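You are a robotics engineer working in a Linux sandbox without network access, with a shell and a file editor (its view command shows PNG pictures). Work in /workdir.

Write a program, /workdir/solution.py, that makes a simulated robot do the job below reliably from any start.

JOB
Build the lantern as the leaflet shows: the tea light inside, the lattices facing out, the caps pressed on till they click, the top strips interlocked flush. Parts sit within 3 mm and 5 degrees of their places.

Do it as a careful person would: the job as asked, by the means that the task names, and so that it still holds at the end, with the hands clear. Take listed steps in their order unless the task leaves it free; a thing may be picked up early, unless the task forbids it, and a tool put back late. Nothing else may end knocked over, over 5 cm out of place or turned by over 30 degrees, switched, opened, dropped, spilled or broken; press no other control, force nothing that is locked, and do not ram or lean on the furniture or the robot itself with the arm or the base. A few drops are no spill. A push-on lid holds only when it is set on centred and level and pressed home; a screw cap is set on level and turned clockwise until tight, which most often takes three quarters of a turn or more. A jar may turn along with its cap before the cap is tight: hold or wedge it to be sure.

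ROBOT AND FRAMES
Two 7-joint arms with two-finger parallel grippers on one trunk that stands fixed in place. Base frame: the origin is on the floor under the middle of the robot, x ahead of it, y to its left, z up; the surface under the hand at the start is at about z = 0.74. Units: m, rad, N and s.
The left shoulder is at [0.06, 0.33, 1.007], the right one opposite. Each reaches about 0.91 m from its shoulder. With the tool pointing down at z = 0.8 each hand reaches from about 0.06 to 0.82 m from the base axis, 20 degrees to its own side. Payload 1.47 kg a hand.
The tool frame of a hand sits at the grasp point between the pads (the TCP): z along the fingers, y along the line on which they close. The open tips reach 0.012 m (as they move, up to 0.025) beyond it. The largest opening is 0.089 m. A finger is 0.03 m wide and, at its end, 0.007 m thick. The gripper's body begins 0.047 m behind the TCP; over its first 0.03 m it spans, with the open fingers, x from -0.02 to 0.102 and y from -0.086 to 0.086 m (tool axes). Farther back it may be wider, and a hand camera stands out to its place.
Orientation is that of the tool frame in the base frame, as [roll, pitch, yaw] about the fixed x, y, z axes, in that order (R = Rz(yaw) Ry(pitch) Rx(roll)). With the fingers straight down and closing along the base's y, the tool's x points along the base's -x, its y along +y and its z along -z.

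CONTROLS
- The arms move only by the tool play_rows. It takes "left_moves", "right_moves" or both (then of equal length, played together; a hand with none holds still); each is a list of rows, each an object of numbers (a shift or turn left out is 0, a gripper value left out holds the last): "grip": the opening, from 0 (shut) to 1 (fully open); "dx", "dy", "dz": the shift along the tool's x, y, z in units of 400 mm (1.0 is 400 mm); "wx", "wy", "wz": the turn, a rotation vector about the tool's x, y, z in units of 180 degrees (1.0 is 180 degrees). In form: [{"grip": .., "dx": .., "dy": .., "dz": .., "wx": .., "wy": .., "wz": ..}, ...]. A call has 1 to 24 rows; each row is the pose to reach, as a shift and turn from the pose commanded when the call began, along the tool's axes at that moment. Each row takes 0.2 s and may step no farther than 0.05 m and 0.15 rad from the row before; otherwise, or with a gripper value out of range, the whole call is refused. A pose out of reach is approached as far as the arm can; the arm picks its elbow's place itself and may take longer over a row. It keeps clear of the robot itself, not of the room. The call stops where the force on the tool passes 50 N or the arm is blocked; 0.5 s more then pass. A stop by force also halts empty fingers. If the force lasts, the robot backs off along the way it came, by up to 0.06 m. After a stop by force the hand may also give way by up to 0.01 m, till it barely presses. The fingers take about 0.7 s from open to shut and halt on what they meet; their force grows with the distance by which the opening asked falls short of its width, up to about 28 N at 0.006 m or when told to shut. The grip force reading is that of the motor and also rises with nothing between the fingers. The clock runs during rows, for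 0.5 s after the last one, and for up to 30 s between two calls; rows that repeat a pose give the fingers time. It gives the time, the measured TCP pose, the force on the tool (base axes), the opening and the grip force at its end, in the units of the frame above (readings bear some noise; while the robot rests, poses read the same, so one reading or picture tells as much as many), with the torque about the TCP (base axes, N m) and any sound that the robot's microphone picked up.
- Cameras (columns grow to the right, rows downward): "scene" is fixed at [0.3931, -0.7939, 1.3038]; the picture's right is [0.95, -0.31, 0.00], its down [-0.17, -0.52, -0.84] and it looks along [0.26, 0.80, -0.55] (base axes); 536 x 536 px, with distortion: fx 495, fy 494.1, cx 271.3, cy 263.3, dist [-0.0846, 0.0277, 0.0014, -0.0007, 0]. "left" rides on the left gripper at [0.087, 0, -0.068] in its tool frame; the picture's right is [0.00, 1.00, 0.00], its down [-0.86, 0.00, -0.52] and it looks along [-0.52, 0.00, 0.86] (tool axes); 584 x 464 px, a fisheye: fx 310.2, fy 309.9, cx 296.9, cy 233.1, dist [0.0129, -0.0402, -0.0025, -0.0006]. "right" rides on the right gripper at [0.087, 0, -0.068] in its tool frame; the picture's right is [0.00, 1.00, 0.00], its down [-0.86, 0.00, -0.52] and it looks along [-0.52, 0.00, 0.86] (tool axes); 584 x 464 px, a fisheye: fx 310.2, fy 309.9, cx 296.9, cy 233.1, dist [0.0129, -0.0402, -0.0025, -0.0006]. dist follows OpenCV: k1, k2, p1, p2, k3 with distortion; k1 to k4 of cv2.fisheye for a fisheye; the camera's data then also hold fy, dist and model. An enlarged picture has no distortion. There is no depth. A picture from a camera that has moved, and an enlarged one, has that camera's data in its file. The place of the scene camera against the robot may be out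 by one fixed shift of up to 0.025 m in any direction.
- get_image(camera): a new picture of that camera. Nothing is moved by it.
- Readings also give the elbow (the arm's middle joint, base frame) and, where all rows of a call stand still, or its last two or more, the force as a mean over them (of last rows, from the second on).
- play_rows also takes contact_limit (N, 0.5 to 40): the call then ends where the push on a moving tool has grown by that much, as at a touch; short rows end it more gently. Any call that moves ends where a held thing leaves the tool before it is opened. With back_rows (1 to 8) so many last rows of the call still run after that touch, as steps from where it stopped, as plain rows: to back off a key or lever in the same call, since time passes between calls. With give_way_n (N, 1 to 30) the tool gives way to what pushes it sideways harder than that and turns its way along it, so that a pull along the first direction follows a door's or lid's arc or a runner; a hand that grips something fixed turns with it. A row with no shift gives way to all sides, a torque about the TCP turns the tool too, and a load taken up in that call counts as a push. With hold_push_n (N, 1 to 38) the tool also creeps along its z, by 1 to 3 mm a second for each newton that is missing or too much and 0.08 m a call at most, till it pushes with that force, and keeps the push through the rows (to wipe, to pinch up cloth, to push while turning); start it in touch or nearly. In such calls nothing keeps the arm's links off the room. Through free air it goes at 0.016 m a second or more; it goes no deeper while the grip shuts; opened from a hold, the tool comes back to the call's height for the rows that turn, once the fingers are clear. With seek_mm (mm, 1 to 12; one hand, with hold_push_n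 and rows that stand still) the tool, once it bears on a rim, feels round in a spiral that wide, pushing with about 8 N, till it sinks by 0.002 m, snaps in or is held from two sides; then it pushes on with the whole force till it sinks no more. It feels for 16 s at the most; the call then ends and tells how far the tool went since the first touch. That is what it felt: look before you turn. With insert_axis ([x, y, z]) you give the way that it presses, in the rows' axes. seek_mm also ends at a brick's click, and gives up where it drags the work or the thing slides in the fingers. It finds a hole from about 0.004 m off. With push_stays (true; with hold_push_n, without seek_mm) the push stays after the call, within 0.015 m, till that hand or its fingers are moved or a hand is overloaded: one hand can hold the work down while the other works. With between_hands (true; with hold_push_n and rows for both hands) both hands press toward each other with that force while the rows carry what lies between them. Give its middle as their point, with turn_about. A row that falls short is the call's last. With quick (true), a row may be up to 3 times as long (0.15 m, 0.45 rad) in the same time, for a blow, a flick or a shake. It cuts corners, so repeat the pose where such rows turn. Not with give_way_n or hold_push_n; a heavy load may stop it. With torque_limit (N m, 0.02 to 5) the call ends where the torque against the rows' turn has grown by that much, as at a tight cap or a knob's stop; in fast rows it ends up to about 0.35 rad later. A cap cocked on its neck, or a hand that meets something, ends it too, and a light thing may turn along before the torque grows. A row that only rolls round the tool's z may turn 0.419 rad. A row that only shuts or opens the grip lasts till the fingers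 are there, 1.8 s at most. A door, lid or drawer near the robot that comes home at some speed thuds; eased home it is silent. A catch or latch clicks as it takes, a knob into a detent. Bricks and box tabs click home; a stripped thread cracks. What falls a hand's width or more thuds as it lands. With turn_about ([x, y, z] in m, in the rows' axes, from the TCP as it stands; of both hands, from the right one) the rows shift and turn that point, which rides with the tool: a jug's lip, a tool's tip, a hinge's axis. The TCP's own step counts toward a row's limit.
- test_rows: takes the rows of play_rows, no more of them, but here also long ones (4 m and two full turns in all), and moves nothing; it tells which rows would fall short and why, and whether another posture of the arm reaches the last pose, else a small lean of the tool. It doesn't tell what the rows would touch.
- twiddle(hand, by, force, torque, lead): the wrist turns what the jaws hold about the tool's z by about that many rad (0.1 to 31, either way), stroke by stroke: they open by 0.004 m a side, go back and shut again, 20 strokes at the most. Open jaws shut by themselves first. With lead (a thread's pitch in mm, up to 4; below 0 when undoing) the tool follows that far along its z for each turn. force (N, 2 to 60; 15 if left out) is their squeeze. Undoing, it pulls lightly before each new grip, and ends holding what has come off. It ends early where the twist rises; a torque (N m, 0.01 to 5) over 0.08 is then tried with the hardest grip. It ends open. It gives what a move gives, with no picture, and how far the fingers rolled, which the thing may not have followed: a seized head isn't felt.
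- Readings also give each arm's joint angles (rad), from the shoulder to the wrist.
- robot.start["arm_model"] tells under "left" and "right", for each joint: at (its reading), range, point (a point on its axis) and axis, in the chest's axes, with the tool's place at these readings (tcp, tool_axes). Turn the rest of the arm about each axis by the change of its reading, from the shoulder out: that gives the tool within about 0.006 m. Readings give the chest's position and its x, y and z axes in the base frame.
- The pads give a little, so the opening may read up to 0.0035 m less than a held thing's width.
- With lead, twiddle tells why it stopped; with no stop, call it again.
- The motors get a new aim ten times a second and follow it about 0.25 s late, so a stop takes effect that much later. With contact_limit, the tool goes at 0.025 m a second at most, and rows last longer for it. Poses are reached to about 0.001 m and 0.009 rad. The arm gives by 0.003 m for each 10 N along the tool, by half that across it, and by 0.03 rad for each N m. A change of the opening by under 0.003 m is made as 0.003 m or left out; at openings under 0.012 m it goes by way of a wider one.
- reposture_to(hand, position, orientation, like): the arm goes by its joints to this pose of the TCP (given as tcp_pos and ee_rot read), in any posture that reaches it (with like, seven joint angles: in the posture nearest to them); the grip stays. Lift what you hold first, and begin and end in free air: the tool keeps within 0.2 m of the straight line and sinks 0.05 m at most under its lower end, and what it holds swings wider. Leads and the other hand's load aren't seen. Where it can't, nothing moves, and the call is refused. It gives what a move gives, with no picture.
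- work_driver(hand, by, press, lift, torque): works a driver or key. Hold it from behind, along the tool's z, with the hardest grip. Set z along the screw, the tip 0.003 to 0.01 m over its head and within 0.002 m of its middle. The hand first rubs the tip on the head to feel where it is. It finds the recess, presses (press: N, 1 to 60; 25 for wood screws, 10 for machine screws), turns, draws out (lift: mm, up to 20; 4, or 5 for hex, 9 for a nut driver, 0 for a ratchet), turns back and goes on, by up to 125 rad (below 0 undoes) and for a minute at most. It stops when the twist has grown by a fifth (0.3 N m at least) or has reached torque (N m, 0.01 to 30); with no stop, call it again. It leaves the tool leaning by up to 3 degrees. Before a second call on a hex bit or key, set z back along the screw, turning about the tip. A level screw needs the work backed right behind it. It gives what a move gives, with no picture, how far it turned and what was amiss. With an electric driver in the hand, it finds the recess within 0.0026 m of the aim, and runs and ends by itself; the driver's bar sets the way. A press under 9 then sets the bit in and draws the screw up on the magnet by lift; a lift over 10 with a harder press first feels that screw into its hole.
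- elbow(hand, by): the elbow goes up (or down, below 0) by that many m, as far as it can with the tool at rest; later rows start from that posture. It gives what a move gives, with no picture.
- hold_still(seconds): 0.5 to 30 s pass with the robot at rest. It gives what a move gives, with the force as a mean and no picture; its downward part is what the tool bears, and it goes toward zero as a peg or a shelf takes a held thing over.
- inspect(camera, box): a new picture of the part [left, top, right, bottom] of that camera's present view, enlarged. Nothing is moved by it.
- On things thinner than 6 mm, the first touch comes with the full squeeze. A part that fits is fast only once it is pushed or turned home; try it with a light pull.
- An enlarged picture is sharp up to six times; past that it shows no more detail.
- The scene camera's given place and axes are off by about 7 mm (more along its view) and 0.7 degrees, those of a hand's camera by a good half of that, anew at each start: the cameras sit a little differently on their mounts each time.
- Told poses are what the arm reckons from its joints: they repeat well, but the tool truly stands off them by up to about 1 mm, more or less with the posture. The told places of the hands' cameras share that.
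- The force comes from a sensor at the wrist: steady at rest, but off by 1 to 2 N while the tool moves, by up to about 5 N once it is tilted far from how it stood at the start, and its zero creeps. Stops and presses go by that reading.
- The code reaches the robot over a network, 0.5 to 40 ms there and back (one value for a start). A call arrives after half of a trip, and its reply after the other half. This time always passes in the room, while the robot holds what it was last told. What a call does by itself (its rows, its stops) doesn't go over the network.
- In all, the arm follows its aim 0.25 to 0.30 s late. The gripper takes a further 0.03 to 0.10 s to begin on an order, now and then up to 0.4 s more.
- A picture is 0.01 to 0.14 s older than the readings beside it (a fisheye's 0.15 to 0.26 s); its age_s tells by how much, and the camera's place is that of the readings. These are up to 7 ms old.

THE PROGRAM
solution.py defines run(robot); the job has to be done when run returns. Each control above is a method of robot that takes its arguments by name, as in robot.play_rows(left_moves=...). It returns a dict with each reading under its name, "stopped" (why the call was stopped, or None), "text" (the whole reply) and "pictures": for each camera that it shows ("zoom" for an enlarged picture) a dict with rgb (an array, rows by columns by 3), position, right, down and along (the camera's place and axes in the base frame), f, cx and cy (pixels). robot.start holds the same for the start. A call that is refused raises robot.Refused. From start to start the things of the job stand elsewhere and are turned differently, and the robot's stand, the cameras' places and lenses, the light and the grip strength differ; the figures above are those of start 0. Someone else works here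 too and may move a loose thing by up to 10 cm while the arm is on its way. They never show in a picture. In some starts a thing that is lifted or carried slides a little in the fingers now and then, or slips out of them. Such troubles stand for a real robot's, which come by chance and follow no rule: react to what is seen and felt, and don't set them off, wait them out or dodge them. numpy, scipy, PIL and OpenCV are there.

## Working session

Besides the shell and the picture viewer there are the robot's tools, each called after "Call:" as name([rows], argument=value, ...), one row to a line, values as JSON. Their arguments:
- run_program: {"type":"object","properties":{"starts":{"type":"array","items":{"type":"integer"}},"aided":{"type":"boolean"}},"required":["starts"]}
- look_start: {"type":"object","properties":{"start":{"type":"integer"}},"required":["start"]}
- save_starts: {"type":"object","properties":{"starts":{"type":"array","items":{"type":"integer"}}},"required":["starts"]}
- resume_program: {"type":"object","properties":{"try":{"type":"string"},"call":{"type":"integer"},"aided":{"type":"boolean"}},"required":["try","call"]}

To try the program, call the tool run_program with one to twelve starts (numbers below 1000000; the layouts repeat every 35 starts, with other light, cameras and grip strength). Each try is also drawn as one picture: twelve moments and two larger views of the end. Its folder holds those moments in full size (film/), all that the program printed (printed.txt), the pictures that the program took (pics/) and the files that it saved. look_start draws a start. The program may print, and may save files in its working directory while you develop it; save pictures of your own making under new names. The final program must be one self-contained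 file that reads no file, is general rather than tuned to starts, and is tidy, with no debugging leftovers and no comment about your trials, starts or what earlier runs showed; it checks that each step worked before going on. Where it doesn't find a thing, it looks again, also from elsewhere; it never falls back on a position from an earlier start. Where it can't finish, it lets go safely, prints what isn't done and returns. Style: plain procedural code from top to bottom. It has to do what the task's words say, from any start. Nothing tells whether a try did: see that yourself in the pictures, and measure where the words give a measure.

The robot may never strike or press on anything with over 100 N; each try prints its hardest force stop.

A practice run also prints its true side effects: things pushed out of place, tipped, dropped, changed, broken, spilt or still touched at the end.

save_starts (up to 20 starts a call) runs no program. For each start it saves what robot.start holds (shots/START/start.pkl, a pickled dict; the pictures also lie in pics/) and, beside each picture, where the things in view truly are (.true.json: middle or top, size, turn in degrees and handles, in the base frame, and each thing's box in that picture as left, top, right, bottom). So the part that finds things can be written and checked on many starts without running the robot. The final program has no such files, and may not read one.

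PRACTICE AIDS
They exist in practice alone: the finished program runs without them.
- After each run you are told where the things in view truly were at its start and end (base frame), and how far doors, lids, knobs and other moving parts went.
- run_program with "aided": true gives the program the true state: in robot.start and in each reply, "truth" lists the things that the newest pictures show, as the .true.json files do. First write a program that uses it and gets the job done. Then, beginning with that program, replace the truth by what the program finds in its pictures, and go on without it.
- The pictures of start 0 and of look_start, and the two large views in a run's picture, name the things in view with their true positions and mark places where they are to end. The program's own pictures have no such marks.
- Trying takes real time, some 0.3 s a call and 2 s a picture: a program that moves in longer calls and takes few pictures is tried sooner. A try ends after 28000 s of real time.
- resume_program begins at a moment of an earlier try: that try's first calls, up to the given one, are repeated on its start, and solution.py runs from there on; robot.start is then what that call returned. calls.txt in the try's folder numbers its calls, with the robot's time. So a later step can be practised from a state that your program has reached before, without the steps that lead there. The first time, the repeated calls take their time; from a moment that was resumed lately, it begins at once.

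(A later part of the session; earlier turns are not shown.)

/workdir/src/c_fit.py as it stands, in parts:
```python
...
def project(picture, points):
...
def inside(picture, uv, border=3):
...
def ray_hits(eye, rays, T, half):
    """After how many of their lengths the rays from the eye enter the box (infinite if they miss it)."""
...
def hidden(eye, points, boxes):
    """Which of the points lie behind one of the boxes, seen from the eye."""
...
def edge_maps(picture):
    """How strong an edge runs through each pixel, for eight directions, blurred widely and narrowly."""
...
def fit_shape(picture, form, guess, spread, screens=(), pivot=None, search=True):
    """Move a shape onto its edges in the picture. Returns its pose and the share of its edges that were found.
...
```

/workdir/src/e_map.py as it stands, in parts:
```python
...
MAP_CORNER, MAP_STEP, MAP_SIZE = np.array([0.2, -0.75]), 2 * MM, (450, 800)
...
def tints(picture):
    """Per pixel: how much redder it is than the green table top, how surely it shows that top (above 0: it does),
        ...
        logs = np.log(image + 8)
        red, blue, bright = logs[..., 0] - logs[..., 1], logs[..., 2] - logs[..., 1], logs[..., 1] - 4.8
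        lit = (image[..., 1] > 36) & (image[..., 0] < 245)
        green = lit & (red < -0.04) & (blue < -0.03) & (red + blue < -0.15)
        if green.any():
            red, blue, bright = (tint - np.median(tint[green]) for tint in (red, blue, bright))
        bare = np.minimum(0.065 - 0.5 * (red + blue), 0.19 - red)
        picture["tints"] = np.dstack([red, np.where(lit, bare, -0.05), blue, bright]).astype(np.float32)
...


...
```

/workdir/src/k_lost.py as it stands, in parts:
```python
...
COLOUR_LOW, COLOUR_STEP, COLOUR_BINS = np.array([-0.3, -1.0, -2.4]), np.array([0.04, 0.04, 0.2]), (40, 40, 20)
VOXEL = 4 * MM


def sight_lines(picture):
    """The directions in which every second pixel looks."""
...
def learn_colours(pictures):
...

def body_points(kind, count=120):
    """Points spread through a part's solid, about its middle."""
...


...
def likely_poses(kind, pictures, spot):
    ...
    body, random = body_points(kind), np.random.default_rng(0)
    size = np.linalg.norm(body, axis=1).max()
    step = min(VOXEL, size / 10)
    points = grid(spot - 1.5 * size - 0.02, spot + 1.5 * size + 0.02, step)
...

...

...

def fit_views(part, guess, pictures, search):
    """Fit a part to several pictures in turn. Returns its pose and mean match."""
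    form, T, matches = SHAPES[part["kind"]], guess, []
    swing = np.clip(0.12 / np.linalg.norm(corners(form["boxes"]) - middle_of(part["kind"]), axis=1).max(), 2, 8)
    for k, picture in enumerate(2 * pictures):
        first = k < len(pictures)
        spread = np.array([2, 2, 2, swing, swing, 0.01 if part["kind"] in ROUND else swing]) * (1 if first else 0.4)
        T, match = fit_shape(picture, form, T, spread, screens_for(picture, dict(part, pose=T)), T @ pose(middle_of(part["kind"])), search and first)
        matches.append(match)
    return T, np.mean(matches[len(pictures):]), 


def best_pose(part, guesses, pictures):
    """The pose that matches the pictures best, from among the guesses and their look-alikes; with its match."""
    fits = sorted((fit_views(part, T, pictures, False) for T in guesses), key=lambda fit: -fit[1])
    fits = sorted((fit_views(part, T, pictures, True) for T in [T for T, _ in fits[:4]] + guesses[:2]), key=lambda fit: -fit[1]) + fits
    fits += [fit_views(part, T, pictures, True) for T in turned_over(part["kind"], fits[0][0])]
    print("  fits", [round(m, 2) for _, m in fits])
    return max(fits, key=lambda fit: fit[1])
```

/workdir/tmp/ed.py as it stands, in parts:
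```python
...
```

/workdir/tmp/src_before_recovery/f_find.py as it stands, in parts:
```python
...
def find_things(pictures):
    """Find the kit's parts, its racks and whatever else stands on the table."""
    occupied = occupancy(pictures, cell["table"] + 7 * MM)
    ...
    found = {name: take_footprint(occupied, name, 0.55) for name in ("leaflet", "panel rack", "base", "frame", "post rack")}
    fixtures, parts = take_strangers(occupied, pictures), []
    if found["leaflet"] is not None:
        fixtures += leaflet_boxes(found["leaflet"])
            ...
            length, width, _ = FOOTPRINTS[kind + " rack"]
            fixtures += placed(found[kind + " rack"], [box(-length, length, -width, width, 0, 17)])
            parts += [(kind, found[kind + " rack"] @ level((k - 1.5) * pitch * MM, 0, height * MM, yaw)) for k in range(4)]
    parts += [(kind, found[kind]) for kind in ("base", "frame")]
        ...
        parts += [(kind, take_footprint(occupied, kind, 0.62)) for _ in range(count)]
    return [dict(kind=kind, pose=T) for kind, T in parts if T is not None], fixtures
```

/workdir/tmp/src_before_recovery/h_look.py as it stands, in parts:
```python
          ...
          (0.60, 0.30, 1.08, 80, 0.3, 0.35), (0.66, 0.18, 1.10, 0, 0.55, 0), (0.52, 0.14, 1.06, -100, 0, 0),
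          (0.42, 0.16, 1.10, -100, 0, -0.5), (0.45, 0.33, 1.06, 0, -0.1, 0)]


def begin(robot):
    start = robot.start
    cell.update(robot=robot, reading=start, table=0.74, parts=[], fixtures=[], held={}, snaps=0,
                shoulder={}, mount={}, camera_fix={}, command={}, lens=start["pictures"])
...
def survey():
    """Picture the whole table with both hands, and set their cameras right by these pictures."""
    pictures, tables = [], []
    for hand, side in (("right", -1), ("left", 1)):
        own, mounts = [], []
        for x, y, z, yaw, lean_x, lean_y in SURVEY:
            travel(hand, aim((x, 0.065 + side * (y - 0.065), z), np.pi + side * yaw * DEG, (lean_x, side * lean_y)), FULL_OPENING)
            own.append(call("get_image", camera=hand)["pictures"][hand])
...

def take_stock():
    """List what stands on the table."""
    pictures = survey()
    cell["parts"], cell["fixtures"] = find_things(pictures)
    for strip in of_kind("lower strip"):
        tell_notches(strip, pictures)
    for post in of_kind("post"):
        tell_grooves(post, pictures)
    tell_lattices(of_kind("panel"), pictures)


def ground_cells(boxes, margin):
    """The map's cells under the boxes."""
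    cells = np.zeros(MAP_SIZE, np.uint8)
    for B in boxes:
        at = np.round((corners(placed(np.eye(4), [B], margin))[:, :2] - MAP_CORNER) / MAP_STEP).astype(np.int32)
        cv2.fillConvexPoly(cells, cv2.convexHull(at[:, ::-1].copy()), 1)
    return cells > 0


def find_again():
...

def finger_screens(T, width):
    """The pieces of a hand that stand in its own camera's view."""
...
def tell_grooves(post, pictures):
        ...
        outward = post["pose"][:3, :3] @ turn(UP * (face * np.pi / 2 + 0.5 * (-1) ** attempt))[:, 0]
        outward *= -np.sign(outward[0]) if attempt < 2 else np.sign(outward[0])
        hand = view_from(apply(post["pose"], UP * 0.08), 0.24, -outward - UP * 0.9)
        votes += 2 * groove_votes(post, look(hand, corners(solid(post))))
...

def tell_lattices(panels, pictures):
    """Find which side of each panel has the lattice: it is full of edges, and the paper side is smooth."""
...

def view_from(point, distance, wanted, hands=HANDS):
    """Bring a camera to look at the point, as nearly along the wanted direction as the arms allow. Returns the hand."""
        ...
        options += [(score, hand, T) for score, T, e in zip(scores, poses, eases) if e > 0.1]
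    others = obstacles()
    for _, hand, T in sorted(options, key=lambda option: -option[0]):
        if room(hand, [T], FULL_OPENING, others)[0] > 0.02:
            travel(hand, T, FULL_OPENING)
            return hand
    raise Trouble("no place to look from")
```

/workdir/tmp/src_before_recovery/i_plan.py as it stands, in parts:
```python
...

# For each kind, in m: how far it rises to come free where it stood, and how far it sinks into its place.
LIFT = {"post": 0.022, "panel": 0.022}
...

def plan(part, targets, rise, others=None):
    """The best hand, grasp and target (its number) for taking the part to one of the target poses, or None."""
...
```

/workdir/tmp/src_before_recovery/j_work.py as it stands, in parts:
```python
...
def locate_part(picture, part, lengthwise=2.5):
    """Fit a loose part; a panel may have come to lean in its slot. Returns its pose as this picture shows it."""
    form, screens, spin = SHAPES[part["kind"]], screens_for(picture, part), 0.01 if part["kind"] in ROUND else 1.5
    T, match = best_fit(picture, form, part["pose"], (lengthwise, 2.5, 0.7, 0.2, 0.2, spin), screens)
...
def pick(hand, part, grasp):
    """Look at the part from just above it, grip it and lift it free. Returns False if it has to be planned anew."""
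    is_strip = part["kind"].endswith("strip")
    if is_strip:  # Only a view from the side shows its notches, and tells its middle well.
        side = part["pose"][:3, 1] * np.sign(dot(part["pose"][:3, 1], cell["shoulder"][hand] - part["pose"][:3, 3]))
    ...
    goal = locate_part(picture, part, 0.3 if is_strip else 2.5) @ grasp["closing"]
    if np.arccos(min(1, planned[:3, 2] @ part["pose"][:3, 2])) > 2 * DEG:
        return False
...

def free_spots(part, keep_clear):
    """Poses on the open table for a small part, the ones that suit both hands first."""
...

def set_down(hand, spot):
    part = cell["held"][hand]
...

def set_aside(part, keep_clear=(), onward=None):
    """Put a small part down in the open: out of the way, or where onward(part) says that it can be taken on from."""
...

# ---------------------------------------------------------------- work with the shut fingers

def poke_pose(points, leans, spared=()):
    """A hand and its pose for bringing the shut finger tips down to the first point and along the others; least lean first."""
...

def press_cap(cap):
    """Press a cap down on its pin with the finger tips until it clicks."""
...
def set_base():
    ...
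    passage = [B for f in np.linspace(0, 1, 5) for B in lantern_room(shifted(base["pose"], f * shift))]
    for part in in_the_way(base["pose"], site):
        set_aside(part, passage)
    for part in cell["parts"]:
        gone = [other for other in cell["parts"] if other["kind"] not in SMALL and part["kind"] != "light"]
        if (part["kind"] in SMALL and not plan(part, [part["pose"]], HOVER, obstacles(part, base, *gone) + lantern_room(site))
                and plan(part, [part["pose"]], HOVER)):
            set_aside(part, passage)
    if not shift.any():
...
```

View /workdir/tmp/m.png

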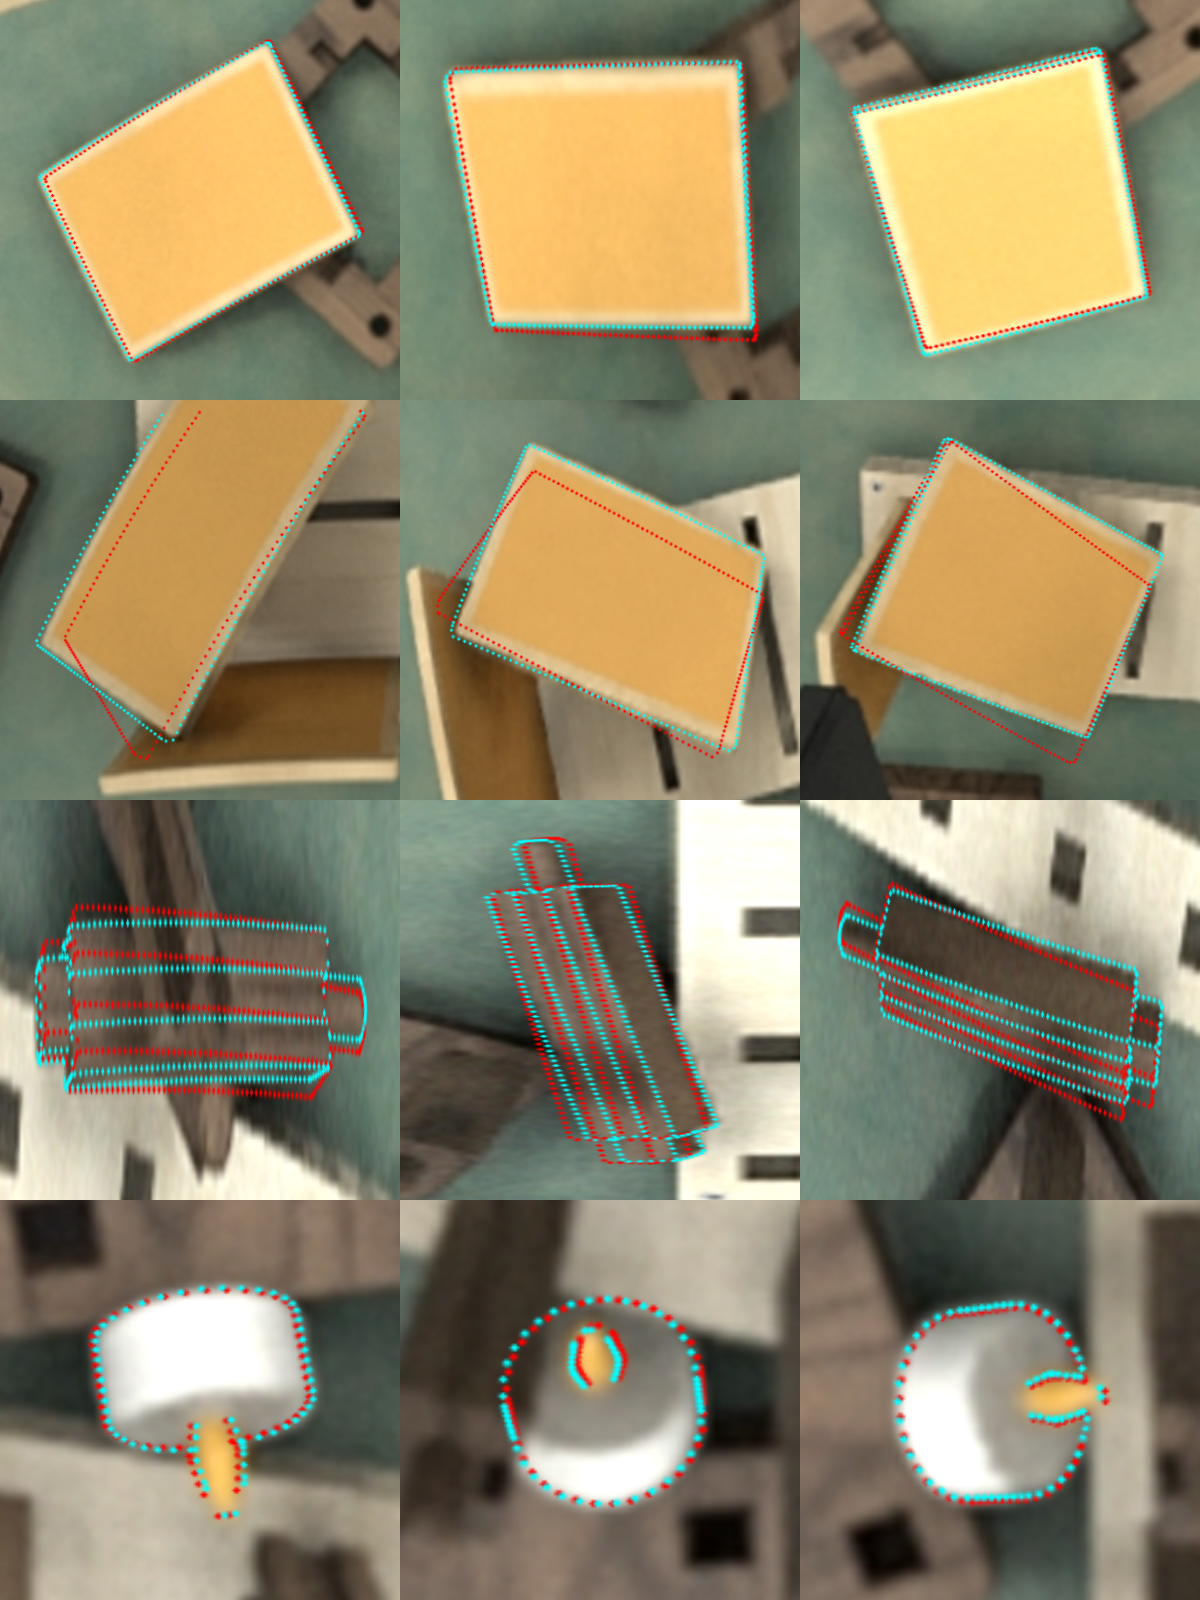

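```bash
cd /workdir && cat > tmp/e.py <<'EOF'
exec(open('tmp/ed.py').read())
k='src/k_lost.py'
sub('src/e_map.py','''        if green.any():
            red, blue, bright = (tint - np.median(tint[green]) for tint in (red, blue, bright))
''','''        if green.mean() > 0.02:
            cell["green"] = [np.median(tint[green]) for tint in (red, blue, bright)]
        red, blue, bright = (tint - usual for tint, usual in zip((red, blue, bright), cell["green"]))
''')
sub('src/e_map.py','logs[..., 1] - 4.8','logs[..., 1]')
sub(h,'held={}, snaps=0,','held={}, snaps=0, surveys=0, green=(-0.2, -0.1, 4.8),')
# survey from a little elsewhere each time
sub(h,'''    pictures, tables = [], []
    for hand, side''','''    pictures, tables = [], []
    wander = np.random.default_rng(cell["surveys"]).uniform(-1, 1, 3) * (0.02, 0.03, 15) * (cell["surveys"] > 0)
    cell["surveys"] += 1
    for hand, side''')
sub(h,'''        for x, y, z, yaw, lean_x, lean_y in SURVEY:
''','''        for x, y, z, yaw, lean_x, lean_y in np.array(SURVEY) + (wander[0], wander[1], 0, wander[2], 0, 0):
''')
sub(h,'''    """Picture the whole table with both hands, and set their cameras right by these pictures."""''',
 '''    """Picture the whole table with both hands, each time from other places, and set their cameras right by these pictures."""''')
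cut(h,'def take_stock','def finger_screens','''def take_stock():
    """List what stands on the table."""
    pictures = survey()
    cell["parts"], cell["fixtures"], cell["racks"] = find_things(pictures)
    missing = [kind for kind, count in KIT.items() for _ in range(count - len(of_kind(kind)))]
    if missing and (cell["surveys"] < 3 or not all(of_kind(kind) for kind in KIT)):
        raise Trouble("not seen: " + ", ".join(missing))
    cell["colours"] = learn_colours(pictures)
    for strip in of_kind("lower strip"):
        tell_notches(strip, pictures)
    for post in of_kind("post"):
        tell_grooves(post, pictures)
    faces = [np.concatenate([roughness(panel, side, pictures) for panel in of_kind("panel")]) for side in (-1, 1)]
    cell["roughness"] = np.mean([values.mean() for values in faces if len(values)])
    for panel in of_kind("panel"):
        tell_lattice(panel, pictures)
    cell["parts"] += [dict(kind=kind, pose=the_base()["pose"], lost=True) for kind in missing]


''')
sub(h,'def begin(robot)','KIT = {"base": 1, "light": 1, "post": 4, "panel": 4, "frame": 1, "cap": 4, "lower strip": 4}\n\n\ndef begin(robot)')
sub(h,'0, -0.1, 0)]\n\n\nKIT','0, -0.1, 0)]\nKIT')
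cut(h,'def tell_lattices','def view_from','''def roughness(panel, side, pictures):
    """How full of edges the pictures show points on that face of a panel."""
    points = apply(panel["pose"], np.array([(x, 3.2 * side, z) for x in range(-36, 37, 6) for z in range(24, 112, 6)]) * MM)
    values = []
    for picture in pictures:
        eye, uv = picture["camera"][:3, 3], project(picture, points)
        shown = inside(picture, uv) & (unit(eye - points) @ panel["pose"][:3, 1] * side > 0.3)
        column, row = uv[shown & ~hidden(eye, points, screens_for(picture, panel))].astype(int).T
        values.append(edge_maps(picture)[1][:, row, column].sum(0))
    return np.concatenate(values)


def tell_lattice(panel, pictures):
    """Find which side of a panel has the lattice: it is full of edges, and the paper side is smooth."""
    front, back = (roughness(panel, side, pictures) - cell["roughness"] for side in (-1, 1))
    print("  lattice", round(front.sum()), len(front), round(back.sum()), len(back), cell["roughness"])
    if front.sum() < back.sum():
        panel["pose"] = panel["pose"] @ level(0, 0, 0, np.pi)


''')
sub(h,'''        outward *= -np.sign(outward[0]) if attempt < 2 else np.sign(outward[0])
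''','''        outward *= np.sign(3 * outward[2] + (-outward[0] if attempt < 2 else outward[0]))
''')
sub(h,'''    others = obstacles()
    for _, hand, T in sorted(options, key=lambda option: -option[0]):
        if room(hand, [T], FULL_OPENING, others)[0] > 0.02:
''','''    others = obstacles()
    screens = [B for B in others if gaps([pose(point)], [box(*[-1, 1] * 3)], [B])[0] > 0.008]
    for _, hand, T in sorted(options, key=lambda option: -option[0]):
        if room(hand, [T], FULL_OPENING, others)[0] > 0.02 and not hidden((T @ cell["mount"][hand])[:3, 3], point[None], screens)[0]:
''')
sub(f,'''    fixtures, parts = take_strangers(occupied, pictures), []
''','''    fixtures, parts, racks = take_strangers(occupied, pictures), [], []
''')
sub(f,'''            fixtures += placed(found[kind + " rack"], [box(-length, length, -width, width, 0, 17)])
''','''            racks += placed(found[kind + " rack"], [box(-length, length, -width, width, 0, 17)])
''')
sub(f,'if T is not None], fixtures','if T is not None], racks + fixtures, racks')
sub(f,'''    """Find the kit's parts, its racks and whatever else stands on the table."""''','''    """Find the kit's parts, the boxes of all else that stands on the table, and those of the racks among them."""''')

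cut(k,'def fit_views',None,'''def fit_views(part, guess, pictures, search):
    """Fit a part that may lie in any way to several pictures in turn. Returns its pose and mean match."""
    kind, T, matches = part["kind"], guess, []
    swing = np.clip(0.12 / size_of(kind), 2, 8)
    spread = np.array([2, 2, 2, swing, swing, 0.01 if kind in ROUND else swing])
    for scale, picture in itertools.product((1, 0.4), pictures):
        T, match = fit_shape(picture, SHAPES[kind], T, scale * spread, screens_for(picture, part), T @ pose(middle_of(kind)), search and scale == 1)
        matches.append(match)
    return T, np.mean(sorted(matches[len(pictures):])[-3:])


def best_pose(part, guesses, pictures):
    """The pose that matches the pictures best, from among the guesses and their look-alikes; with its match."""
    fits = sorted((fit_views(part, T, pictures, False) for T in guesses), key=lambda fit: -fit[1])
    fits = sorted(fits + [fit_views(part, T, pictures, True) for T in [T for T, _ in fits[:4]] + guesses[:2]], key=lambda fit: -fit[1])
    fits += [fit_views(part, T, pictures, True) for T in turned_over(part["kind"], fits[0][0])]
    print("  fits", np.array([m for _, m in fits[:8] + fits[-3:]]))
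    return max(fits, key=lambda fit: fit[1])


def resting(kind, rotation, at=(0, 0)):
    """The pose of a part that rests on the table, turned like that, with its middle over that place."""
    lowest = (corners(SHAPES[kind]["boxes"]) @ rotation[2]).min()
    return pose(np.r_[at - (rotation @ middle_of(kind))[:2], cell["table"] - lowest], rotation)


def settled(kind, T):
    """T, made exact if the part lies squarely on the table."""
    ups = np.r_[np.eye(3), -np.eye(3), [unit(T[2, :3] * (1, 1, 0))] * (kind in ROUND) or np.zeros((0, 3))]
    up = T[:3, :3] @ ups[np.argmax(ups @ T[2, :3])]
    exact = resting(kind, turn(np.cross(up, UP)) @ T[:3, :3], apply(T, middle_of(kind))[:2])
    points = corners(SHAPES[kind]["boxes"])
    return exact if np.linalg.norm(apply(exact, points) - apply(T, points), axis=1).max() < 2.7 * MM else T


def upright(part):
    return part["pose"][2, 2] > np.cos(0.3 * DEG)


def examine(part, spot, surveyed=()):
    """Look at the spot from all sides, and find how the part lies there. Returns whether it is there."""
    part.update(lost=True, pose=pose(spot))
    kind, close = part["kind"], []
    for way in np.arange(4) * np.pi / 2 + cell["surveys"]:
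        hand = view_from(spot, 0.2 + 0.6 * size_of(kind), (0.6 * np.cos(way), 0.6 * np.sin(way), -1))
        close.append(look(hand, corners([(pose(spot), np.array([1, 1, 0.3]) * (size_of(kind) + 0.035))])))
    T, match = best_pose(part, likely_poses(kind, close + list(surveyed), spot), close)
    for picture in close:
        trace(picture, SHAPES[kind], screens_for(picture, part), T, T, match, None)
    if match < 0.7:
        return False
    if kind == "panel" and T[2, 2] < 0:
        T = T @ pose(2 * middle_of(kind), turn((0, np.pi, 0)))
    if kind.endswith("strip") and T[2, 2] < -0.5:
        part["kind"], T = OTHER_STRIP[kind], T @ STRIP_OVER
    part.pop("notches", None)
    part.update(lost=False, pose=settled(kind, T))
    if kind == "post":
        tell_grooves(part, close)
    if kind == "panel":
        tell_lattice(part, showing(part, surveyed) or close)
    print("found", part["kind"], round(match, 2), apply(part["pose"], middle_of(kind)).round(4).tolist(), part["pose"][2, :3], part["pose"] is T)
    return True


def ground_cells(boxes, margin):
    """The map's cells under the boxes."""
    cells = np.zeros(MAP_SIZE, np.uint8)
    for B in boxes:
        at = np.round((corners(placed(np.eye(4), [B], margin))[:, :2] - MAP_CORNER) / MAP_STEP).astype(np.int32)
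        cv2.fillConvexPoly(cells, cv2.convexHull(at[:, ::-1].copy()), 1)
    return cells > 0


def find_lantern(pictures):
    """Find the base anew by its footprint."""
    base, occupied = the_base(), occupancy(pictures, cell["table"] + 7 * MM) * cell["area"]
    loose = [B for part in cell["parts"] if not part.get("lost") and "seat" not in part for B in solid(part)]
    occupied[ground_cells(cell["fixtures"] + loose, 4 * MM) & (occupied > -0.5)] = 0
    T = take_footprint(occupied, "base", 0.55)
    if T is None:
        raise Trouble("the base is not to be found")
    turned = yaw_of(inverse(base["pose"]) @ T)
    move_lantern(T @ level(0, 0, 0, wrap(turned, np.pi / 2) - turned))
    base["lost"] = False


def find_again():
    """Survey the table anew for the parts that are not where they were."""
    pictures = survey()
    for part in cell["parts"]:
        points = apply(part["pose"], body_points(part["kind"]) + middle_of(part["kind"]))[None]
        bare = np.array([from_above(picture, tints(picture)[..., 1], points, -1)[0] for picture in pictures]) > 0.03
        if "seat" not in part and (bare.sum(axis=0) >= 2).mean() > 0.4:
            part["lost"] = True
    if the_base().get("lost"):
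        find_lantern(pictures)
    for part in cell["parts"]:
        if part.get("lost") and not any(examine(part, spot, pictures) for spot in likely_spots(part, pictures)[:2]):
            raise Trouble("the %s is not to be found" % part["kind"])
''')
sub(k,'def body_points','''def size_of(kind):
    """How far a part reaches from its middle."""
    return np.linalg.norm(corners(SHAPES[kind]["boxes"]) - middle_of(kind), axis=1).max()


def body_points''')
sub(k,'''    size = np.linalg.norm(body, axis=1).max()
''','''    size = size_of(kind)
''')
sub(k,'VOXEL = 4 * MM\n','''VOXEL = 4 * MM
OTHER_STRIP = {"lower strip": "upper strip", "upper strip": "lower strip"}
STRIP_OVER = pose(UP * 16 * MM, turn((np.pi, 0, 0)))
''')

# planning
cut(i,'def plan(',None,'''def above_table(poses, width):
    """Whether the gripper stays over the table's height at these poses."""
    return (poses[..., 2, :3] @ corners(gripper_boxes(width)).T).min(axis=-1) + poses[..., 2, 3] > cell["table"] + 1.5 * MM


def plan(part, targets, rise, others=None, choices=None):
    """The best hand, grasp and target (its number) for taking the part to one of the target poses, or None."""
    choices, lift = choices or grasps(part["kind"]), LIFT.get(part["kind"], 0.01)
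    picks = part["pose"] @ np.array([grasp["closing"] for grasp in choices])
    usable = (picks[:, 2, 2] < -0.45) & above_table(picks, choices[0]["thickness"])
    choices, picks = list(itertools.compress(choices, usable)), picks[usable]
    if not choices:
        return None
    puts = np.array(targets)[:, None] @ np.array([grasp["pose"] for grasp in choices])
    t, g = np.nonzero(puts[..., 2, 2] < -0.45)
    usable = above_table(puts[t, g], choices[0]["thickness"])
    t, g = t[usable], g[usable]
    costs, options = np.array([grasp["cost"] for grasp in choices]), []
    for hand in HANDS:
        at_pick = np.min([ease(hand, T) for T in (picks, backed_off(picks), shifted(picks, UP * lift))], axis=0)[g]
        at_put = np.min([ease(hand, T) for T in (puts[t, g], backed_off(puts[t, g]), shifted(puts[t, g], UP * rise))], axis=0)
        scores = 0.6 * np.minimum(at_pick, 0.4) + 0.6 * np.minimum(at_put, 0.6) + 0.02 * np.minimum(at_put + at_pick, 3) - costs[g]
        options += [(scores[k], hand, g[k], t[k]) for k in np.flatnonzero(np.minimum(at_pick, at_put) > 0)]
    others, can_pick = others or obstacles(part), {}
    for score, hand, g, t in sorted(options, reverse=True):
        grasp = choices[g]
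        if (hand, g) not in can_pick:
            can_pick[hand, g] = clear_to_grip(hand, picks[g], grasp, grasp["width"], others, lift) and clear_to_turn(part, grasp, others)
        if can_pick[hand, g] and clear_to_grip(hand, puts[t, g], grasp, grasp["thickness"] + 2 * SPARE, others, rise):
            return dict(hand=hand, grasp=grasp, target=t, score=score)
    return None
''')
sub(i,'''# For each kind, in m: how far it rises''','''def grip_spots(kind):
    """Where any two fingers can take a part: a point (mm), the line on which they close, and the thickness there."""
    x, y = np.eye(3)[:2]
    if kind in ROUND:
        point, thickness = ((0, 0, 9), 38) if kind == "light" else ((0, 0, 6), 20)
        return [(point, turn(UP * a) @ x, thickness) for a in np.arange(12) * np.pi / 12]
    if kind == "post":
        return [(z * UP + aside * np.cross(line, UP), line, 22) for line in (x, y) for aside in (-6, 0, 6) for z in (65, 103)]
    if kind == "panel":
        return [((u, 0, z), y, 6) for u in (-36, 0, 36) for z in (14, 62, 110)]
    if kind == "frame":
        return [(56 * line + 7 * UP, line, 28) for line in (x, -x, y, -y)]
    return [((u, 0, 8), line, thickness) for u in (0, -40, 40) for line, thickness in ((y, 8), (UP, 16))]


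def any_grasps(kind):
    """Grasps from every side, for a part that has fallen. A round one may also be let go tilted, to settle by itself."""
    choices, middle = [], middle_of(kind)
    for (point, line, thickness), sign in itertools.product(grip_spots(kind), (1, -1)):
        first = unit(np.cross(line, UP if abs(line[2]) < 0.5 else (1, 0, 0)))
        tried = []
        for angle, depth, across in itertools.product(np.arange(36) * 10 * DEG, (2.5, 5, 9, 14), (0, -8, 8)):
            fingers = turn(line * angle) @ first
            axes = np.c_[np.cross(sign * line, fingers), sign * line, fingers]
            T = pose(np.array(point) * MM - axes @ (across * MM, 0, tip_reach(thickness * MM) - depth * MM), axes)
            cost = 1 / depth + 0.01 * abs(across) + 2 * np.linalg.norm(np.array(point) * MM - middle)
            tried.append(dict(pose=T, closing=T, thickness=thickness * MM, width=thickness * MM + 2 * SPARE, cost=cost))
        clear = gaps([grasp["pose"] for grasp in tried], gripper_boxes(thickness * MM + 2 * SPARE), SHAPES[kind]["boxes"]) > 4 * MM
        choices += itertools.compress(tried, clear)
    for grasp, tilt in itertools.product(choices * (kind in ROUND), (-25, 25)):
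        tilted = pose(middle + UP * 0.007, turn(grasp["pose"][:3, 1] * tilt * DEG)) @ pose(-middle) @ grasp["pose"]
        choices.append(dict(grasp, pose=tilted, cost=grasp["cost"] + 0.2))
    return choices


# For each kind, in m: how far it rises''')

# work
sub(j,'''    form, screens, spin = SHAPES''','''    if not upright(part) and part["kind"] != "panel" or part["pose"][2, 2] < np.cos(8 * DEG):
        T, match = fit_views(part, part["pose"], [picture], True)
        trace(picture, SHAPES[part["kind"]], screens_for(picture, part), part["pose"], T, match, None)
        if match < 0.6:
            part["lost"] = True
            raise Trouble("the %s is not where it was" % part["kind"])
        part["pose"] = settled(part["kind"], T)
        return pose(T[:3, 3], part["pose"][:3, :3])
    form, screens, spin = SHAPES''')
sub(j,'''    is_strip = part["kind"].endswith("strip")
''','''    is_strip = part["kind"].endswith("strip") and upright(part)
''')
sub(j,'''    if np.arccos(min(1, planned[:3, 2] @ part["pose"][:3, 2])) > 2 * DEG:''','''    if np.linalg.norm(planned[:3, 2] - part["pose"][:3, 2]) * size_of(part["kind"]) > 3 * MM:''')
cut(j,'def free_spots','def set_down','''def free_spots(boxes, yaws, keep_clear):
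    """Poses on the open table for these boxes; most of them, and the first, suit both hands."""
    spots = np.array([level(x, y, cell["table"], yaw) for x in np.arange(0.3, 0.72, 0.02) for y in np.arange(-0.45, 0.62, 0.02) for yaw in yaws])
    reach = np.max([np.linalg.norm(spots[:, :2, 3] - cell["shoulder"][hand][:2], axis=1) for hand in HANDS], axis=0)
    fine = on_table(corners(boxes) @ spots[:, :3, :3].transpose(0, 2, 1) + spots[:, None, :3, 3], 0.012).all(axis=1)
    fine &= gaps(spots, boxes, keep_clear) > 0.026
    spots = spots[fine][np.argsort(reach[fine])]
    return spots[np.unique((np.linspace(0, 1, 120, endpoint=False) ** 2 * len(spots)).astype(int))] if len(spots) else spots


''')
cut(j,'def set_aside','# ---------------------------------------------------------------- work with the shut','''def plan_aside(part, rests, keep_clear=(), onward=None, choices=None):
    """How to put a part down in the open in one of the rests, so that onward(part) can take it on from there; or None."""
    kind, others = part["kind"], obstacles(part)
    rests = [shifted(resting(kind, rotation), -UP * cell["table"]) for rotation in rests]
    keep_clear = others[1:] + placed(np.eye(4), list(keep_clear) + lantern_room(the_base()["pose"]), 0.024)
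    options = []
    for spot in free_spots(placed(rests[0], SHAPES[kind]["boxes"]), np.arange(1 if len(rests) > 8 else 8) * np.pi / 4, keep_clear):
        first = plan(part, spot @ rests, HOVER, others, choices)
        target = first and spot @ rests[first["target"]]
        then = first and (onward(dict(part, pose=target), others) if onward else dict(score=0))
        if then:
            options.append(dict(first, score=first["score"] + then["score"], spot=target))
        if len(options) == 8:
            break
    return max(options, key=lambda option: option["score"], default=None)


def standing(kind):
    """The turns of an upright part among which the hand may choose as it puts it down."""
    count = 12 if kind in ROUND else 4 if kind in ("post", "frame") else 2
    return [turn(UP * 2 * np.pi * k / count) for k in range(count)]


def set_aside(part, chosen):
    """Move a part as plan_aside() has chosen."""
    if chosen is None:
        raise Trouble("no way to move the %s" % part["kind"])
    print("aside", part["kind"], chosen["hand"], round(chosen["grasp"]["cost"], 2), part["pose"][:2, 3], chosen["spot"][:2, 3], chosen["spot"][2, :3])
    fallen = not upright(part)
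    if pick(chosen["hand"], part, chosen["grasp"]):
        set_down(chosen["hand"], chosen["spot"])
        if fallen:
            examine(part, apply(part["pose"], middle_of(part["kind"])))


def fit_next(kind):
    """Take one part of this kind, a fallen one or else the farthest, and put it into a free place."""
    loose = [part for part in cell["parts"] if "seat" not in part and part["kind"] in (kind, OTHER_STRIP.get(kind))]
    part = max(loose, key=lambda part: (part["kind"] == kind, not upright(part), part["pose"][0, 3]))
    if part["kind"] != kind:
        part.update(kind=kind, pose=part["pose"] @ STRIP_OVER, notches=0)
    free = free_places(kind)

    def onward(part, others=None):
        return plan(part, [the_base()["pose"] @ seat for _, seat in free], approach_height(kind), others)

    chosen = onward(part)
    if chosen is None:
        return rearrange(part, onward)
    hand, (name, seat) = chosen["hand"], free[chosen["target"]]
    print(kind, hand, round(chosen["grasp"]["cost"], 2), name)
    if pick(hand, part, chosen["grasp"]):
        snaps = cell["snaps"]
        insert(hand, seat)
        let_go(hand)
        check_seat(hand, part, seat)
        part.update(place=name, seat=seat, pose=the_base()["pose"] @ seat, clicked=cell["snaps"] > snaps)


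''')
cut(j,'def poke_pose','def press_cap','''def first_workable(options, width, others):
    """Of the options (cost, tool poses), the best that a hand gets through with room to spare: that hand and the poses, or None."""
    rated = []
    for hand, (cost, poses) in itertools.product(HANDS, options):
        comfort = ease(hand, np.r_[poses, shifted(poses, UP * BACK_OFF)]).min()
        if comfort > 0.05:
            rated.append((cost - 0.3 * min(comfort, 0.5) + 0.03 * np.linalg.norm(poses[0] - tool(hand)), hand, poses))
    for _, hand, poses in sorted(rated, key=lambda option: option[0]):
        if room(hand, np.r_[poses, shifted(poses, UP * BACK_OFF)], width, others).min() > 0.004:
            return hand, poses
    return None


def tips_on(point, yaw, lean, width=0.0):
    """The tool's pose with the lowest edge of its finger tips at the point."""
    return shifted(pinch((0, 0, 15 * np.sin(lean)), yaw, lean, width / MM)["pose"], point)


def poke_pose(points, leans, spared=()):
    """A hand and its pose for bringing the shut finger tips down to the first point and along the others; least lean first."""
    found = first_workable([(lean, np.array([tips_on(point, yaw, lean) for point in points]))
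                            for lean in leans for yaw in np.arange(24) * np.pi / 12], 0.01, obstacles(*spared))
    if found is None:
        raise Trouble("no hand gets there")
    return found[0], found[1][0]


''')
sub(j,'''    for part in in_the_way(base["pose"], site):
        set_aside(part, passage)
''','''    for part in in_the_way(base["pose"], site):
        set_aside(part, plan_aside(part, standing(part["kind"]), passage))
''')
sub(j,'''HOVER)):
            set_aside(part, passage)''','''HOVER)):
            set_aside(part, plan_aside(part, standing(part["kind"]), passage))''')
EOF
python3 tmp/e.py
cat > src/l_right.py <<'EOF'


# ---------------------------------------------------------------- putting a fallen part right

def other_rests(kind):
    """The sides, other than its foot, from which a fallen part can be stood up."""
    if kind.endswith("strip"):
        return [turn((0, angle, 0)) for angle in (np.pi / 2, -np.pi / 2)]
    count = 8 if kind in ROUND else 0 if kind == "panel" else 4
    return [turn((np.pi / 2, 0, 0)) @ turn(UP * 2 * np.pi * k / count) for k in range(count)]


def rearrange(part, onward):
    """Do one move towards a pose from which onward(part) can take the part: stand it up in the open, if need be by way
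    of another side; raise a flat panel against a rack; or else drag the part away from what hems it in."""
    kind = part["kind"]
    chosen = plan_aside(part, standing(kind), onward=onward) if upright(part) else None
    choices = any_grasps(kind)

    def stand_up(part, others):
        return plan(part, [resting(kind, turn(UP * yaw), part["pose"][:2, 3]) for yaw in np.arange(8) * np.pi / 4], HOVER, others, choices)

    if chosen is None and plan(part, [shifted(part["pose"], UP * 0.01)], HOVER, choices=choices):
        chosen = plan_aside(part, standing(kind), onward=onward, choices=choices)
        if chosen is None and other_rests(kind):
            chosen = plan_aside(part, other_rests(kind), onward=stand_up, choices=choices)
    if chosen:
        return set_aside(part, chosen)
    if kind == "panel" and abs(part["pose"][2, 1]) > np.cos(1.5 * DEG) and part["pose"][2, 3] < cell["table"] + 0.006:
        raise_panel(part, onward)
    else:
        drag_clear(part)
    examine(part, apply(part["pose"], middle_of(kind)))


def slide_way(kind, stops):
    """The poses of a part that slides over the table from stop to stop."""
    middle, poses = pose(middle_of(kind)), [stops[0]]
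    for a, b in zip(stops, stops[1:]):
        shift, angle = (b @ middle - a @ middle)[:3, 3] * (1, 1, 0), yaw_of(b @ inverse(a))
        count = int(max(np.linalg.norm(shift) / 0.005, abs(angle) / 0.04)) + 1
        about = (a @ middle)[:3, 3]
        poses += [pose(about + f * shift, turn(UP * f * angle)) @ pose(-about) @ a for f in np.arange(1, count + 1) / count]
    return np.array(poses)


def slides_freely(part, way, others):
    """Whether the part stays on the table along the way, and comes no nearer to the others than it is or may."""
    boxes = SHAPES[part["kind"]]["boxes"]
    clear = gaps(way, boxes, others[1:])
    return clear.min() > min(clear[0] - 1.5 * MM, 3 * MM) and on_table(apply(way[-1], corners(boxes)), 0.01).all()


def plan_drag(part, way, others):
    """A hand, its poses and its opening for dragging the part along the way by pressing on it; or None."""
    kind, T = part["kind"], part["pose"]
    width = 0.07 if kind == "panel" else 0.0
    middles = [apply(T, middle_of(kind))] if kind != "frame" else [apply(T, point * MM) for point, _, _ in grip_spots(kind)]
    options = []
    for middle, lean, yaw in itertools.product(middles, (0.0, 0.3, 0.6), np.arange(24) * np.pi / 12):
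        aside = np.array([-np.sin(yaw), np.cos(yaw), 0]) * width / 2
        tops = [middle[2] + 0.2 - min(ray_hits(middle + s * aside + UP * 0.2, -UP, *B) for B in solid(part)) for s in (-1, 1)]
        if np.isfinite(tops).all():
            tips = tips_on(np.r_[middle[:2], max(tops)], yaw, lean, width)
            options.append((lean + 50 * abs(tops[0] - tops[1]), way @ inverse(T) @ tips))
    found = first_workable(options, width, others)
    return found and (*found, width)


def drag(part, way, hand, poses, width):
    """Press the finger tips on the part, and take it along the way."""
    print("drag", part["kind"], hand, way[0][:2, 3], way[-1][:2, 3], round(yaw_of(way[-1] @ inverse(way[0])) / DEG))
    travel(hand, shifted(poses[0], UP * 0.03), width)
    if feel(hand, -UP * 0.04, 3, 0.003):
        poses = shifted(poses, cell["command"][hand][:3, 3] - poses[0][:3, 3])
        for first in range(0, len(poses), 8):
            rows = np.r_[poses[:1], poses[:1], poses[first:first + 8]] if first == 0 else poses[first:first + 8]
            sunk = cell["command"][hand][2, 3] - poses[0][2, 3]
            stopped = play(hand, list(shifted(rows, UP * sunk)), hold_push_n=6)
            cell["command"][hand] = shifted(cell["command"][hand], UP * (tool(hand) - cell["command"][hand])[2, 3])
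            part["pose"] = way[min(first + 7, len(way) - 1)]
            print("  dragging", cell["reading"][hand + "_contact_force"], round(sunk * 1000, 1), stopped)
            if stopped or np.linalg.norm(cell["reading"][hand + "_contact_force"][:2]) > 14:
                break
    nudge(hand, pose(UP * BACK_OFF))


def drag_clear(part):
    """Drag the part in a straight line to where it has more room."""
    kind, others, options = part["kind"], obstacles(part), []
    reach = 0.05 if kind in ROUND else 0.16
    for length, angle in itertools.product(np.linspace(0.25, 1, 7) * reach, np.arange(24) * np.pi / 12):
        end = shifted(part["pose"], length * np.array([np.cos(angle), np.sin(angle), 0]))
        sunk = [shifted(end, UP * f * (cell["table"] - end[2, 3])) for f in (0, 0.5, 1)]
        clear = gaps(sunk, placed(np.eye(4), SHAPES[kind]["boxes"], 0.004), others[1:]).min()
        options.append((0.1 * length + 0.03 * end[0, 3] - clear, end))
    for _, end in sorted(options, key=lambda option: option[0]):
        way = slide_way(kind, [part["pose"], end])
        found = slides_freely(part, way, others) and plan_drag(part, way, others)
        if found:
            return drag(part, way, *found)
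    raise Trouble("the fingers get no hold of the %s" % kind)


def tipping(foot, length, angle):
    """The middle of the free edge of a panel that is tipped up by the angle, and the way along the panel to there.
    The foot's origin is where the table meets the wall that holds the other edge, and its x points away from that wall."""
    along = foot[:3, :3] @ (np.cos(angle), 0, np.sin(angle))
    return apply(foot, 0.003 * np.array([np.sin(angle), 0, abs(np.cos(angle))])) + length * along, along


def tipping_places(panel):
    """The places at the racks' sides where a flat panel might be tipped up: foot, length from there, and its pose lying there."""
    for (rack, half), k in itertools.product(cell["racks"], range(4)):
        out, wide = half[k % 2], half[1 - k % 2]
        for aside, quarter in itertools.product(np.arange(0.035 - wide, wide - 0.034, 0.013), range(4)):
            foot = rack @ level(0, 0, 0, k * np.pi / 2) @ pose((out, aside, -half[2]))
            length = 0.097 if quarter % 2 else 0.124
            rotation = turn(UP * (yaw_of(foot) + quarter * np.pi / 2 - np.arctan2(*panel["pose"][1::-1, 2]))) @ panel["pose"][:3, :3]
            yield foot, length, resting("panel", rotation, apply(foot, (length / 2 + 0.007, 0, 0))[:2])


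def raise_panel(panel, onward):
    """Tip a flat panel up against the side of a rack; if it does not lie at one, drag it there."""
    others, start, random = obstacles(panel), panel["pose"], np.random.default_rng(0)
    middle, angles = pose(middle_of("panel")), np.linspace(0, 94, 15) * DEG

    def distance(T):
        return np.linalg.norm((T @ middle - start @ middle)[:2, 3]) + 0.06 * abs(yaw_of(T @ inverse(start)))

    for foot, length, lying in sorted(tipping_places(panel), key=lambda place: distance(place[2]) * (1 if place[1] > 0.1 else 3)):
        stood = foot @ pose((0.003, 0, 0), turn((0, -np.pi / 2, 0))) @ pose((-0.007, 0, -0.003)) @ inverse(foot) @ lying
        sweep = placed(foot, [box(7, length / MM + 8, -63 if length < 0.1 else -50, 63 if length < 0.1 else 50, 0, length / MM)])
        if gaps([np.eye(4)], sweep, others[1:])[0] < 0.005 or not on_table(corners(sweep), 0.015).all():
            continue
        edges = [apply(foot, (length + 0.03, 0, 0.003))] + [tipping(foot, length, angle)[0] for angle in angles]
        tipper = first_workable([(0, np.array([tips_on(edge + 0.007 * foot[:3, 0], yaw_of(foot) + side, 0) for edge in edges]))
                                 for side in (np.pi / 2, -np.pi / 2)], 0.004, others[1:])
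        if stood[2, 2] < -0.5:
            stood = stood @ pose(2 * middle_of("panel"), turn((0, np.pi, 0)))
        if not tipper or length > 0.1 and not onward(dict(panel, pose=stood), others):
            continue
        if distance(lying) < 0.022:
            return tip_up(panel, foot, length, angles, tipper[0], tipper[1][0], stood)
        for detour in np.linspace(0, 0.15, 40):
            by = shifted(slide_way("panel", [start, lying])[-1 if random.random() < 0.5 else 0], 0)
            by = shifted(by, ((start + lying) / 2 @ middle - by @ middle)[:3, 3] * (1, 1, 0) + detour * random.normal(size=3) * (1, 1, 0))
            way = slide_way("panel", [start, by, lying] if detour else [start, lying])
            found = slides_freely(panel, way, others) and plan_drag(panel, way, others[1:])
            if found:
                return drag(panel, way, *found)
    drag_clear(panel)


def tip_up(panel, foot, length, angles, hand, start, stood):
    """Push the panel against the wall by its other edge, and lead that edge up and over while keeping the push."""
    print("tip up", hand, foot[:2, 3], length)
    travel(hand, shifted(start, UP * 0.03), 0)
    feel(hand, -UP * 0.038, 2, 0.002)
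    nudge(hand, pose(UP * (tool(hand)[2, 3] + 0.003 - cell["command"][hand][2, 3])))
    call("hold_still", seconds=0.5)
    unloaded = np.array(cell["reading"][hand + "_contact_force"])
    if feel(hand, -0.035 * foot[:3, 0], 6, 0.002):
        tips = shifted(cell["command"][hand], -tipping(foot, length, 0)[0])
        for before, angle in zip(angles, angles[1:]):
            push = dot(cell["reading"][hand + "_contact_force"] - unloaded, tipping(foot, length, before)[1])
            print("  tipping", round(before / DEG), round(push, 1), cell["reading"][hand + "_contact_force"] - unloaded, round(length * 1000, 1))
            length += np.clip((push - 9) / 6000, -0.0012, 0.003)
            if play(hand, [shifted(tips, tipping(foot, length, a)[0]) for a in np.linspace(before, angle, 4)[1:]]):
                break
        panel["pose"] = stood
    nudge(hand, pose(UP * BACK_OFF))
EOF
cat > tmp/x_drop.py <<'EOF'

# dev only: let go of chosen parts in mid carry
import zlib as _z
_play = play
DROPS = {}
def _drop_plan(robot):
    seed = _z.crc32(robot.start["pictures"]["scene"]["rgb"].tobytes())
    r = np.random.default_rng(seed); DROPS["r"] = r
    for kind in DROP_KINDS: DROPS[kind] = int(r.integers({"light": 1, "frame": 1, "lower strip": 2, "upper strip": 2}.get(kind, 4)))
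_insert = insert
def insert(hand, seat):
    kind = cell["held"][hand]["kind"]
    if DROPS.get(kind) == len([p for p in seated() if p["kind"] == kind]):
        DROPS["armed"] = True; del DROPS[kind]
    _insert(hand, seat)
def play(hand, poses, width=None, **options):
    if DROPS.pop("armed", False) if hand in cell["held"] else False:
        r = DROPS["r"]; part = cell["held"][hand]
        n = min(len(poses), int(r.integers(3, 7)) if r.random() < 0.7 else int(r.integers(3, max(4, len(poses) - 4))))
        _play(hand, poses[:n]); 
        _play(hand, poses[n:n + 3] or [poses[-1]], part["thickness"] + 0.02); _play(hand, [cell["command"][hand]] * 3, 0)
        print("! dropped", part["kind"], n, len(poses), tool(hand)[:3, 3])
        return None
    return _play(hand, poses, width, **options)
_run_d = run
def run(robot):
    _drop_plan(robot); _run_d(robot)
DROP_KINDS = list(SINK)
EOF
cat > tmp/t31.py <<'EOF'
exec(open('tmp/t30.py').read().split("if __name__")[0])
cell['green']=(0,0,0)
for run in sys.argv[1:]:
    P0=surv(run,True); col=learn_colours(P0)
    P1=surv(run,False); snapcell(run,-1); cell['colours']=col; cell['surveys']=1
    cell['racks']=[B for B in cell['fixtures'] if abs(B[1][2]-0.0085)<1e-4]
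    part=[p for p in cell['parts'] if p.get('lost')][0]
    spots=likely_spots(part,P1); G=likely_poses(part['kind'],P1,spots[0]); T,m=best_pose(part,G,showing(dict(part,pose=G[0]),P1)[:3])
    part.update(pose=settled(part['kind'],T),lost=False)
    pickle.dump(cell,open(f'tmp/fallen_{run}.pkl','wb'))
EOF
cat > tmp/t32.py <<'EOF'
exec(open('tmp/t13.py').read())
def set_aside(part,ch): print('ASIDE',ch['hand'],ch['spot'][:3,3],ch['spot'][2,:3],'cost',ch['grasp']['cost'],'pick z',(part['pose']@ch['grasp']['closing'])[:3,2],'put z',(ch['spot']@ch['grasp']['pose'])[:3,2]); part['pose']=ch['spot']
def drag(part,way,hand,poses,width):
    print('DRAG',hand,way[0][:3,3],way[-1][:3,3],len(way),yaw_of(way[-1]@inverse(way[0]))/DEG); T=way[-1]
    if part['kind']=='panel':
        up=T[:3,1]*np.sign(T[2,1]); T=resting('panel',Rotation.align_vectors([UP],[up])[0].as_matrix()@T[:3,:3],apply(T,middle_of('panel'))[:2])
    part['pose']=T
def tip_up(panel,foot,length,angles,hand,start,stood): print('TIP',hand,foot[:2,3],length,stood[:3,3],stood[2,:3]); panel['pose']=stood
def examine(*a): pass
def pick(hand,part,grasp): print('DIRECT'); part['seat']=1; return False
if __name__=='__main__':
  for run in sys.argv[1:]:
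    cell.update(pickle.load(open(f'tmp/fallen_{run}.pkl','rb')))
    part=[p for p in cell['parts'] if p.get('lost') is False][0]; print('==',run,part['kind'],part['pose'][2,:3])
    for n in range(6):
        t=time.time()
        try: fit_next(part['kind'])
        except Trouble as e: print('Trouble',e); break
        finally: print('   t',round(time.time()-t,1))
        if any(p.get('seat') is 1 for p in cell['parts']): break
EOF
python3 tmp/t31.py 019_start79 020_start82 023_start115 023_start127 >/dev/null; timeout 550 python3 -W ignore tmp/t32.py 019_start79 020_start82 023_start115 023_start127
```

```text
Still running in the background as job /tmp/bash_jobs.1000/f2719cb9801e (pid 6789).
```

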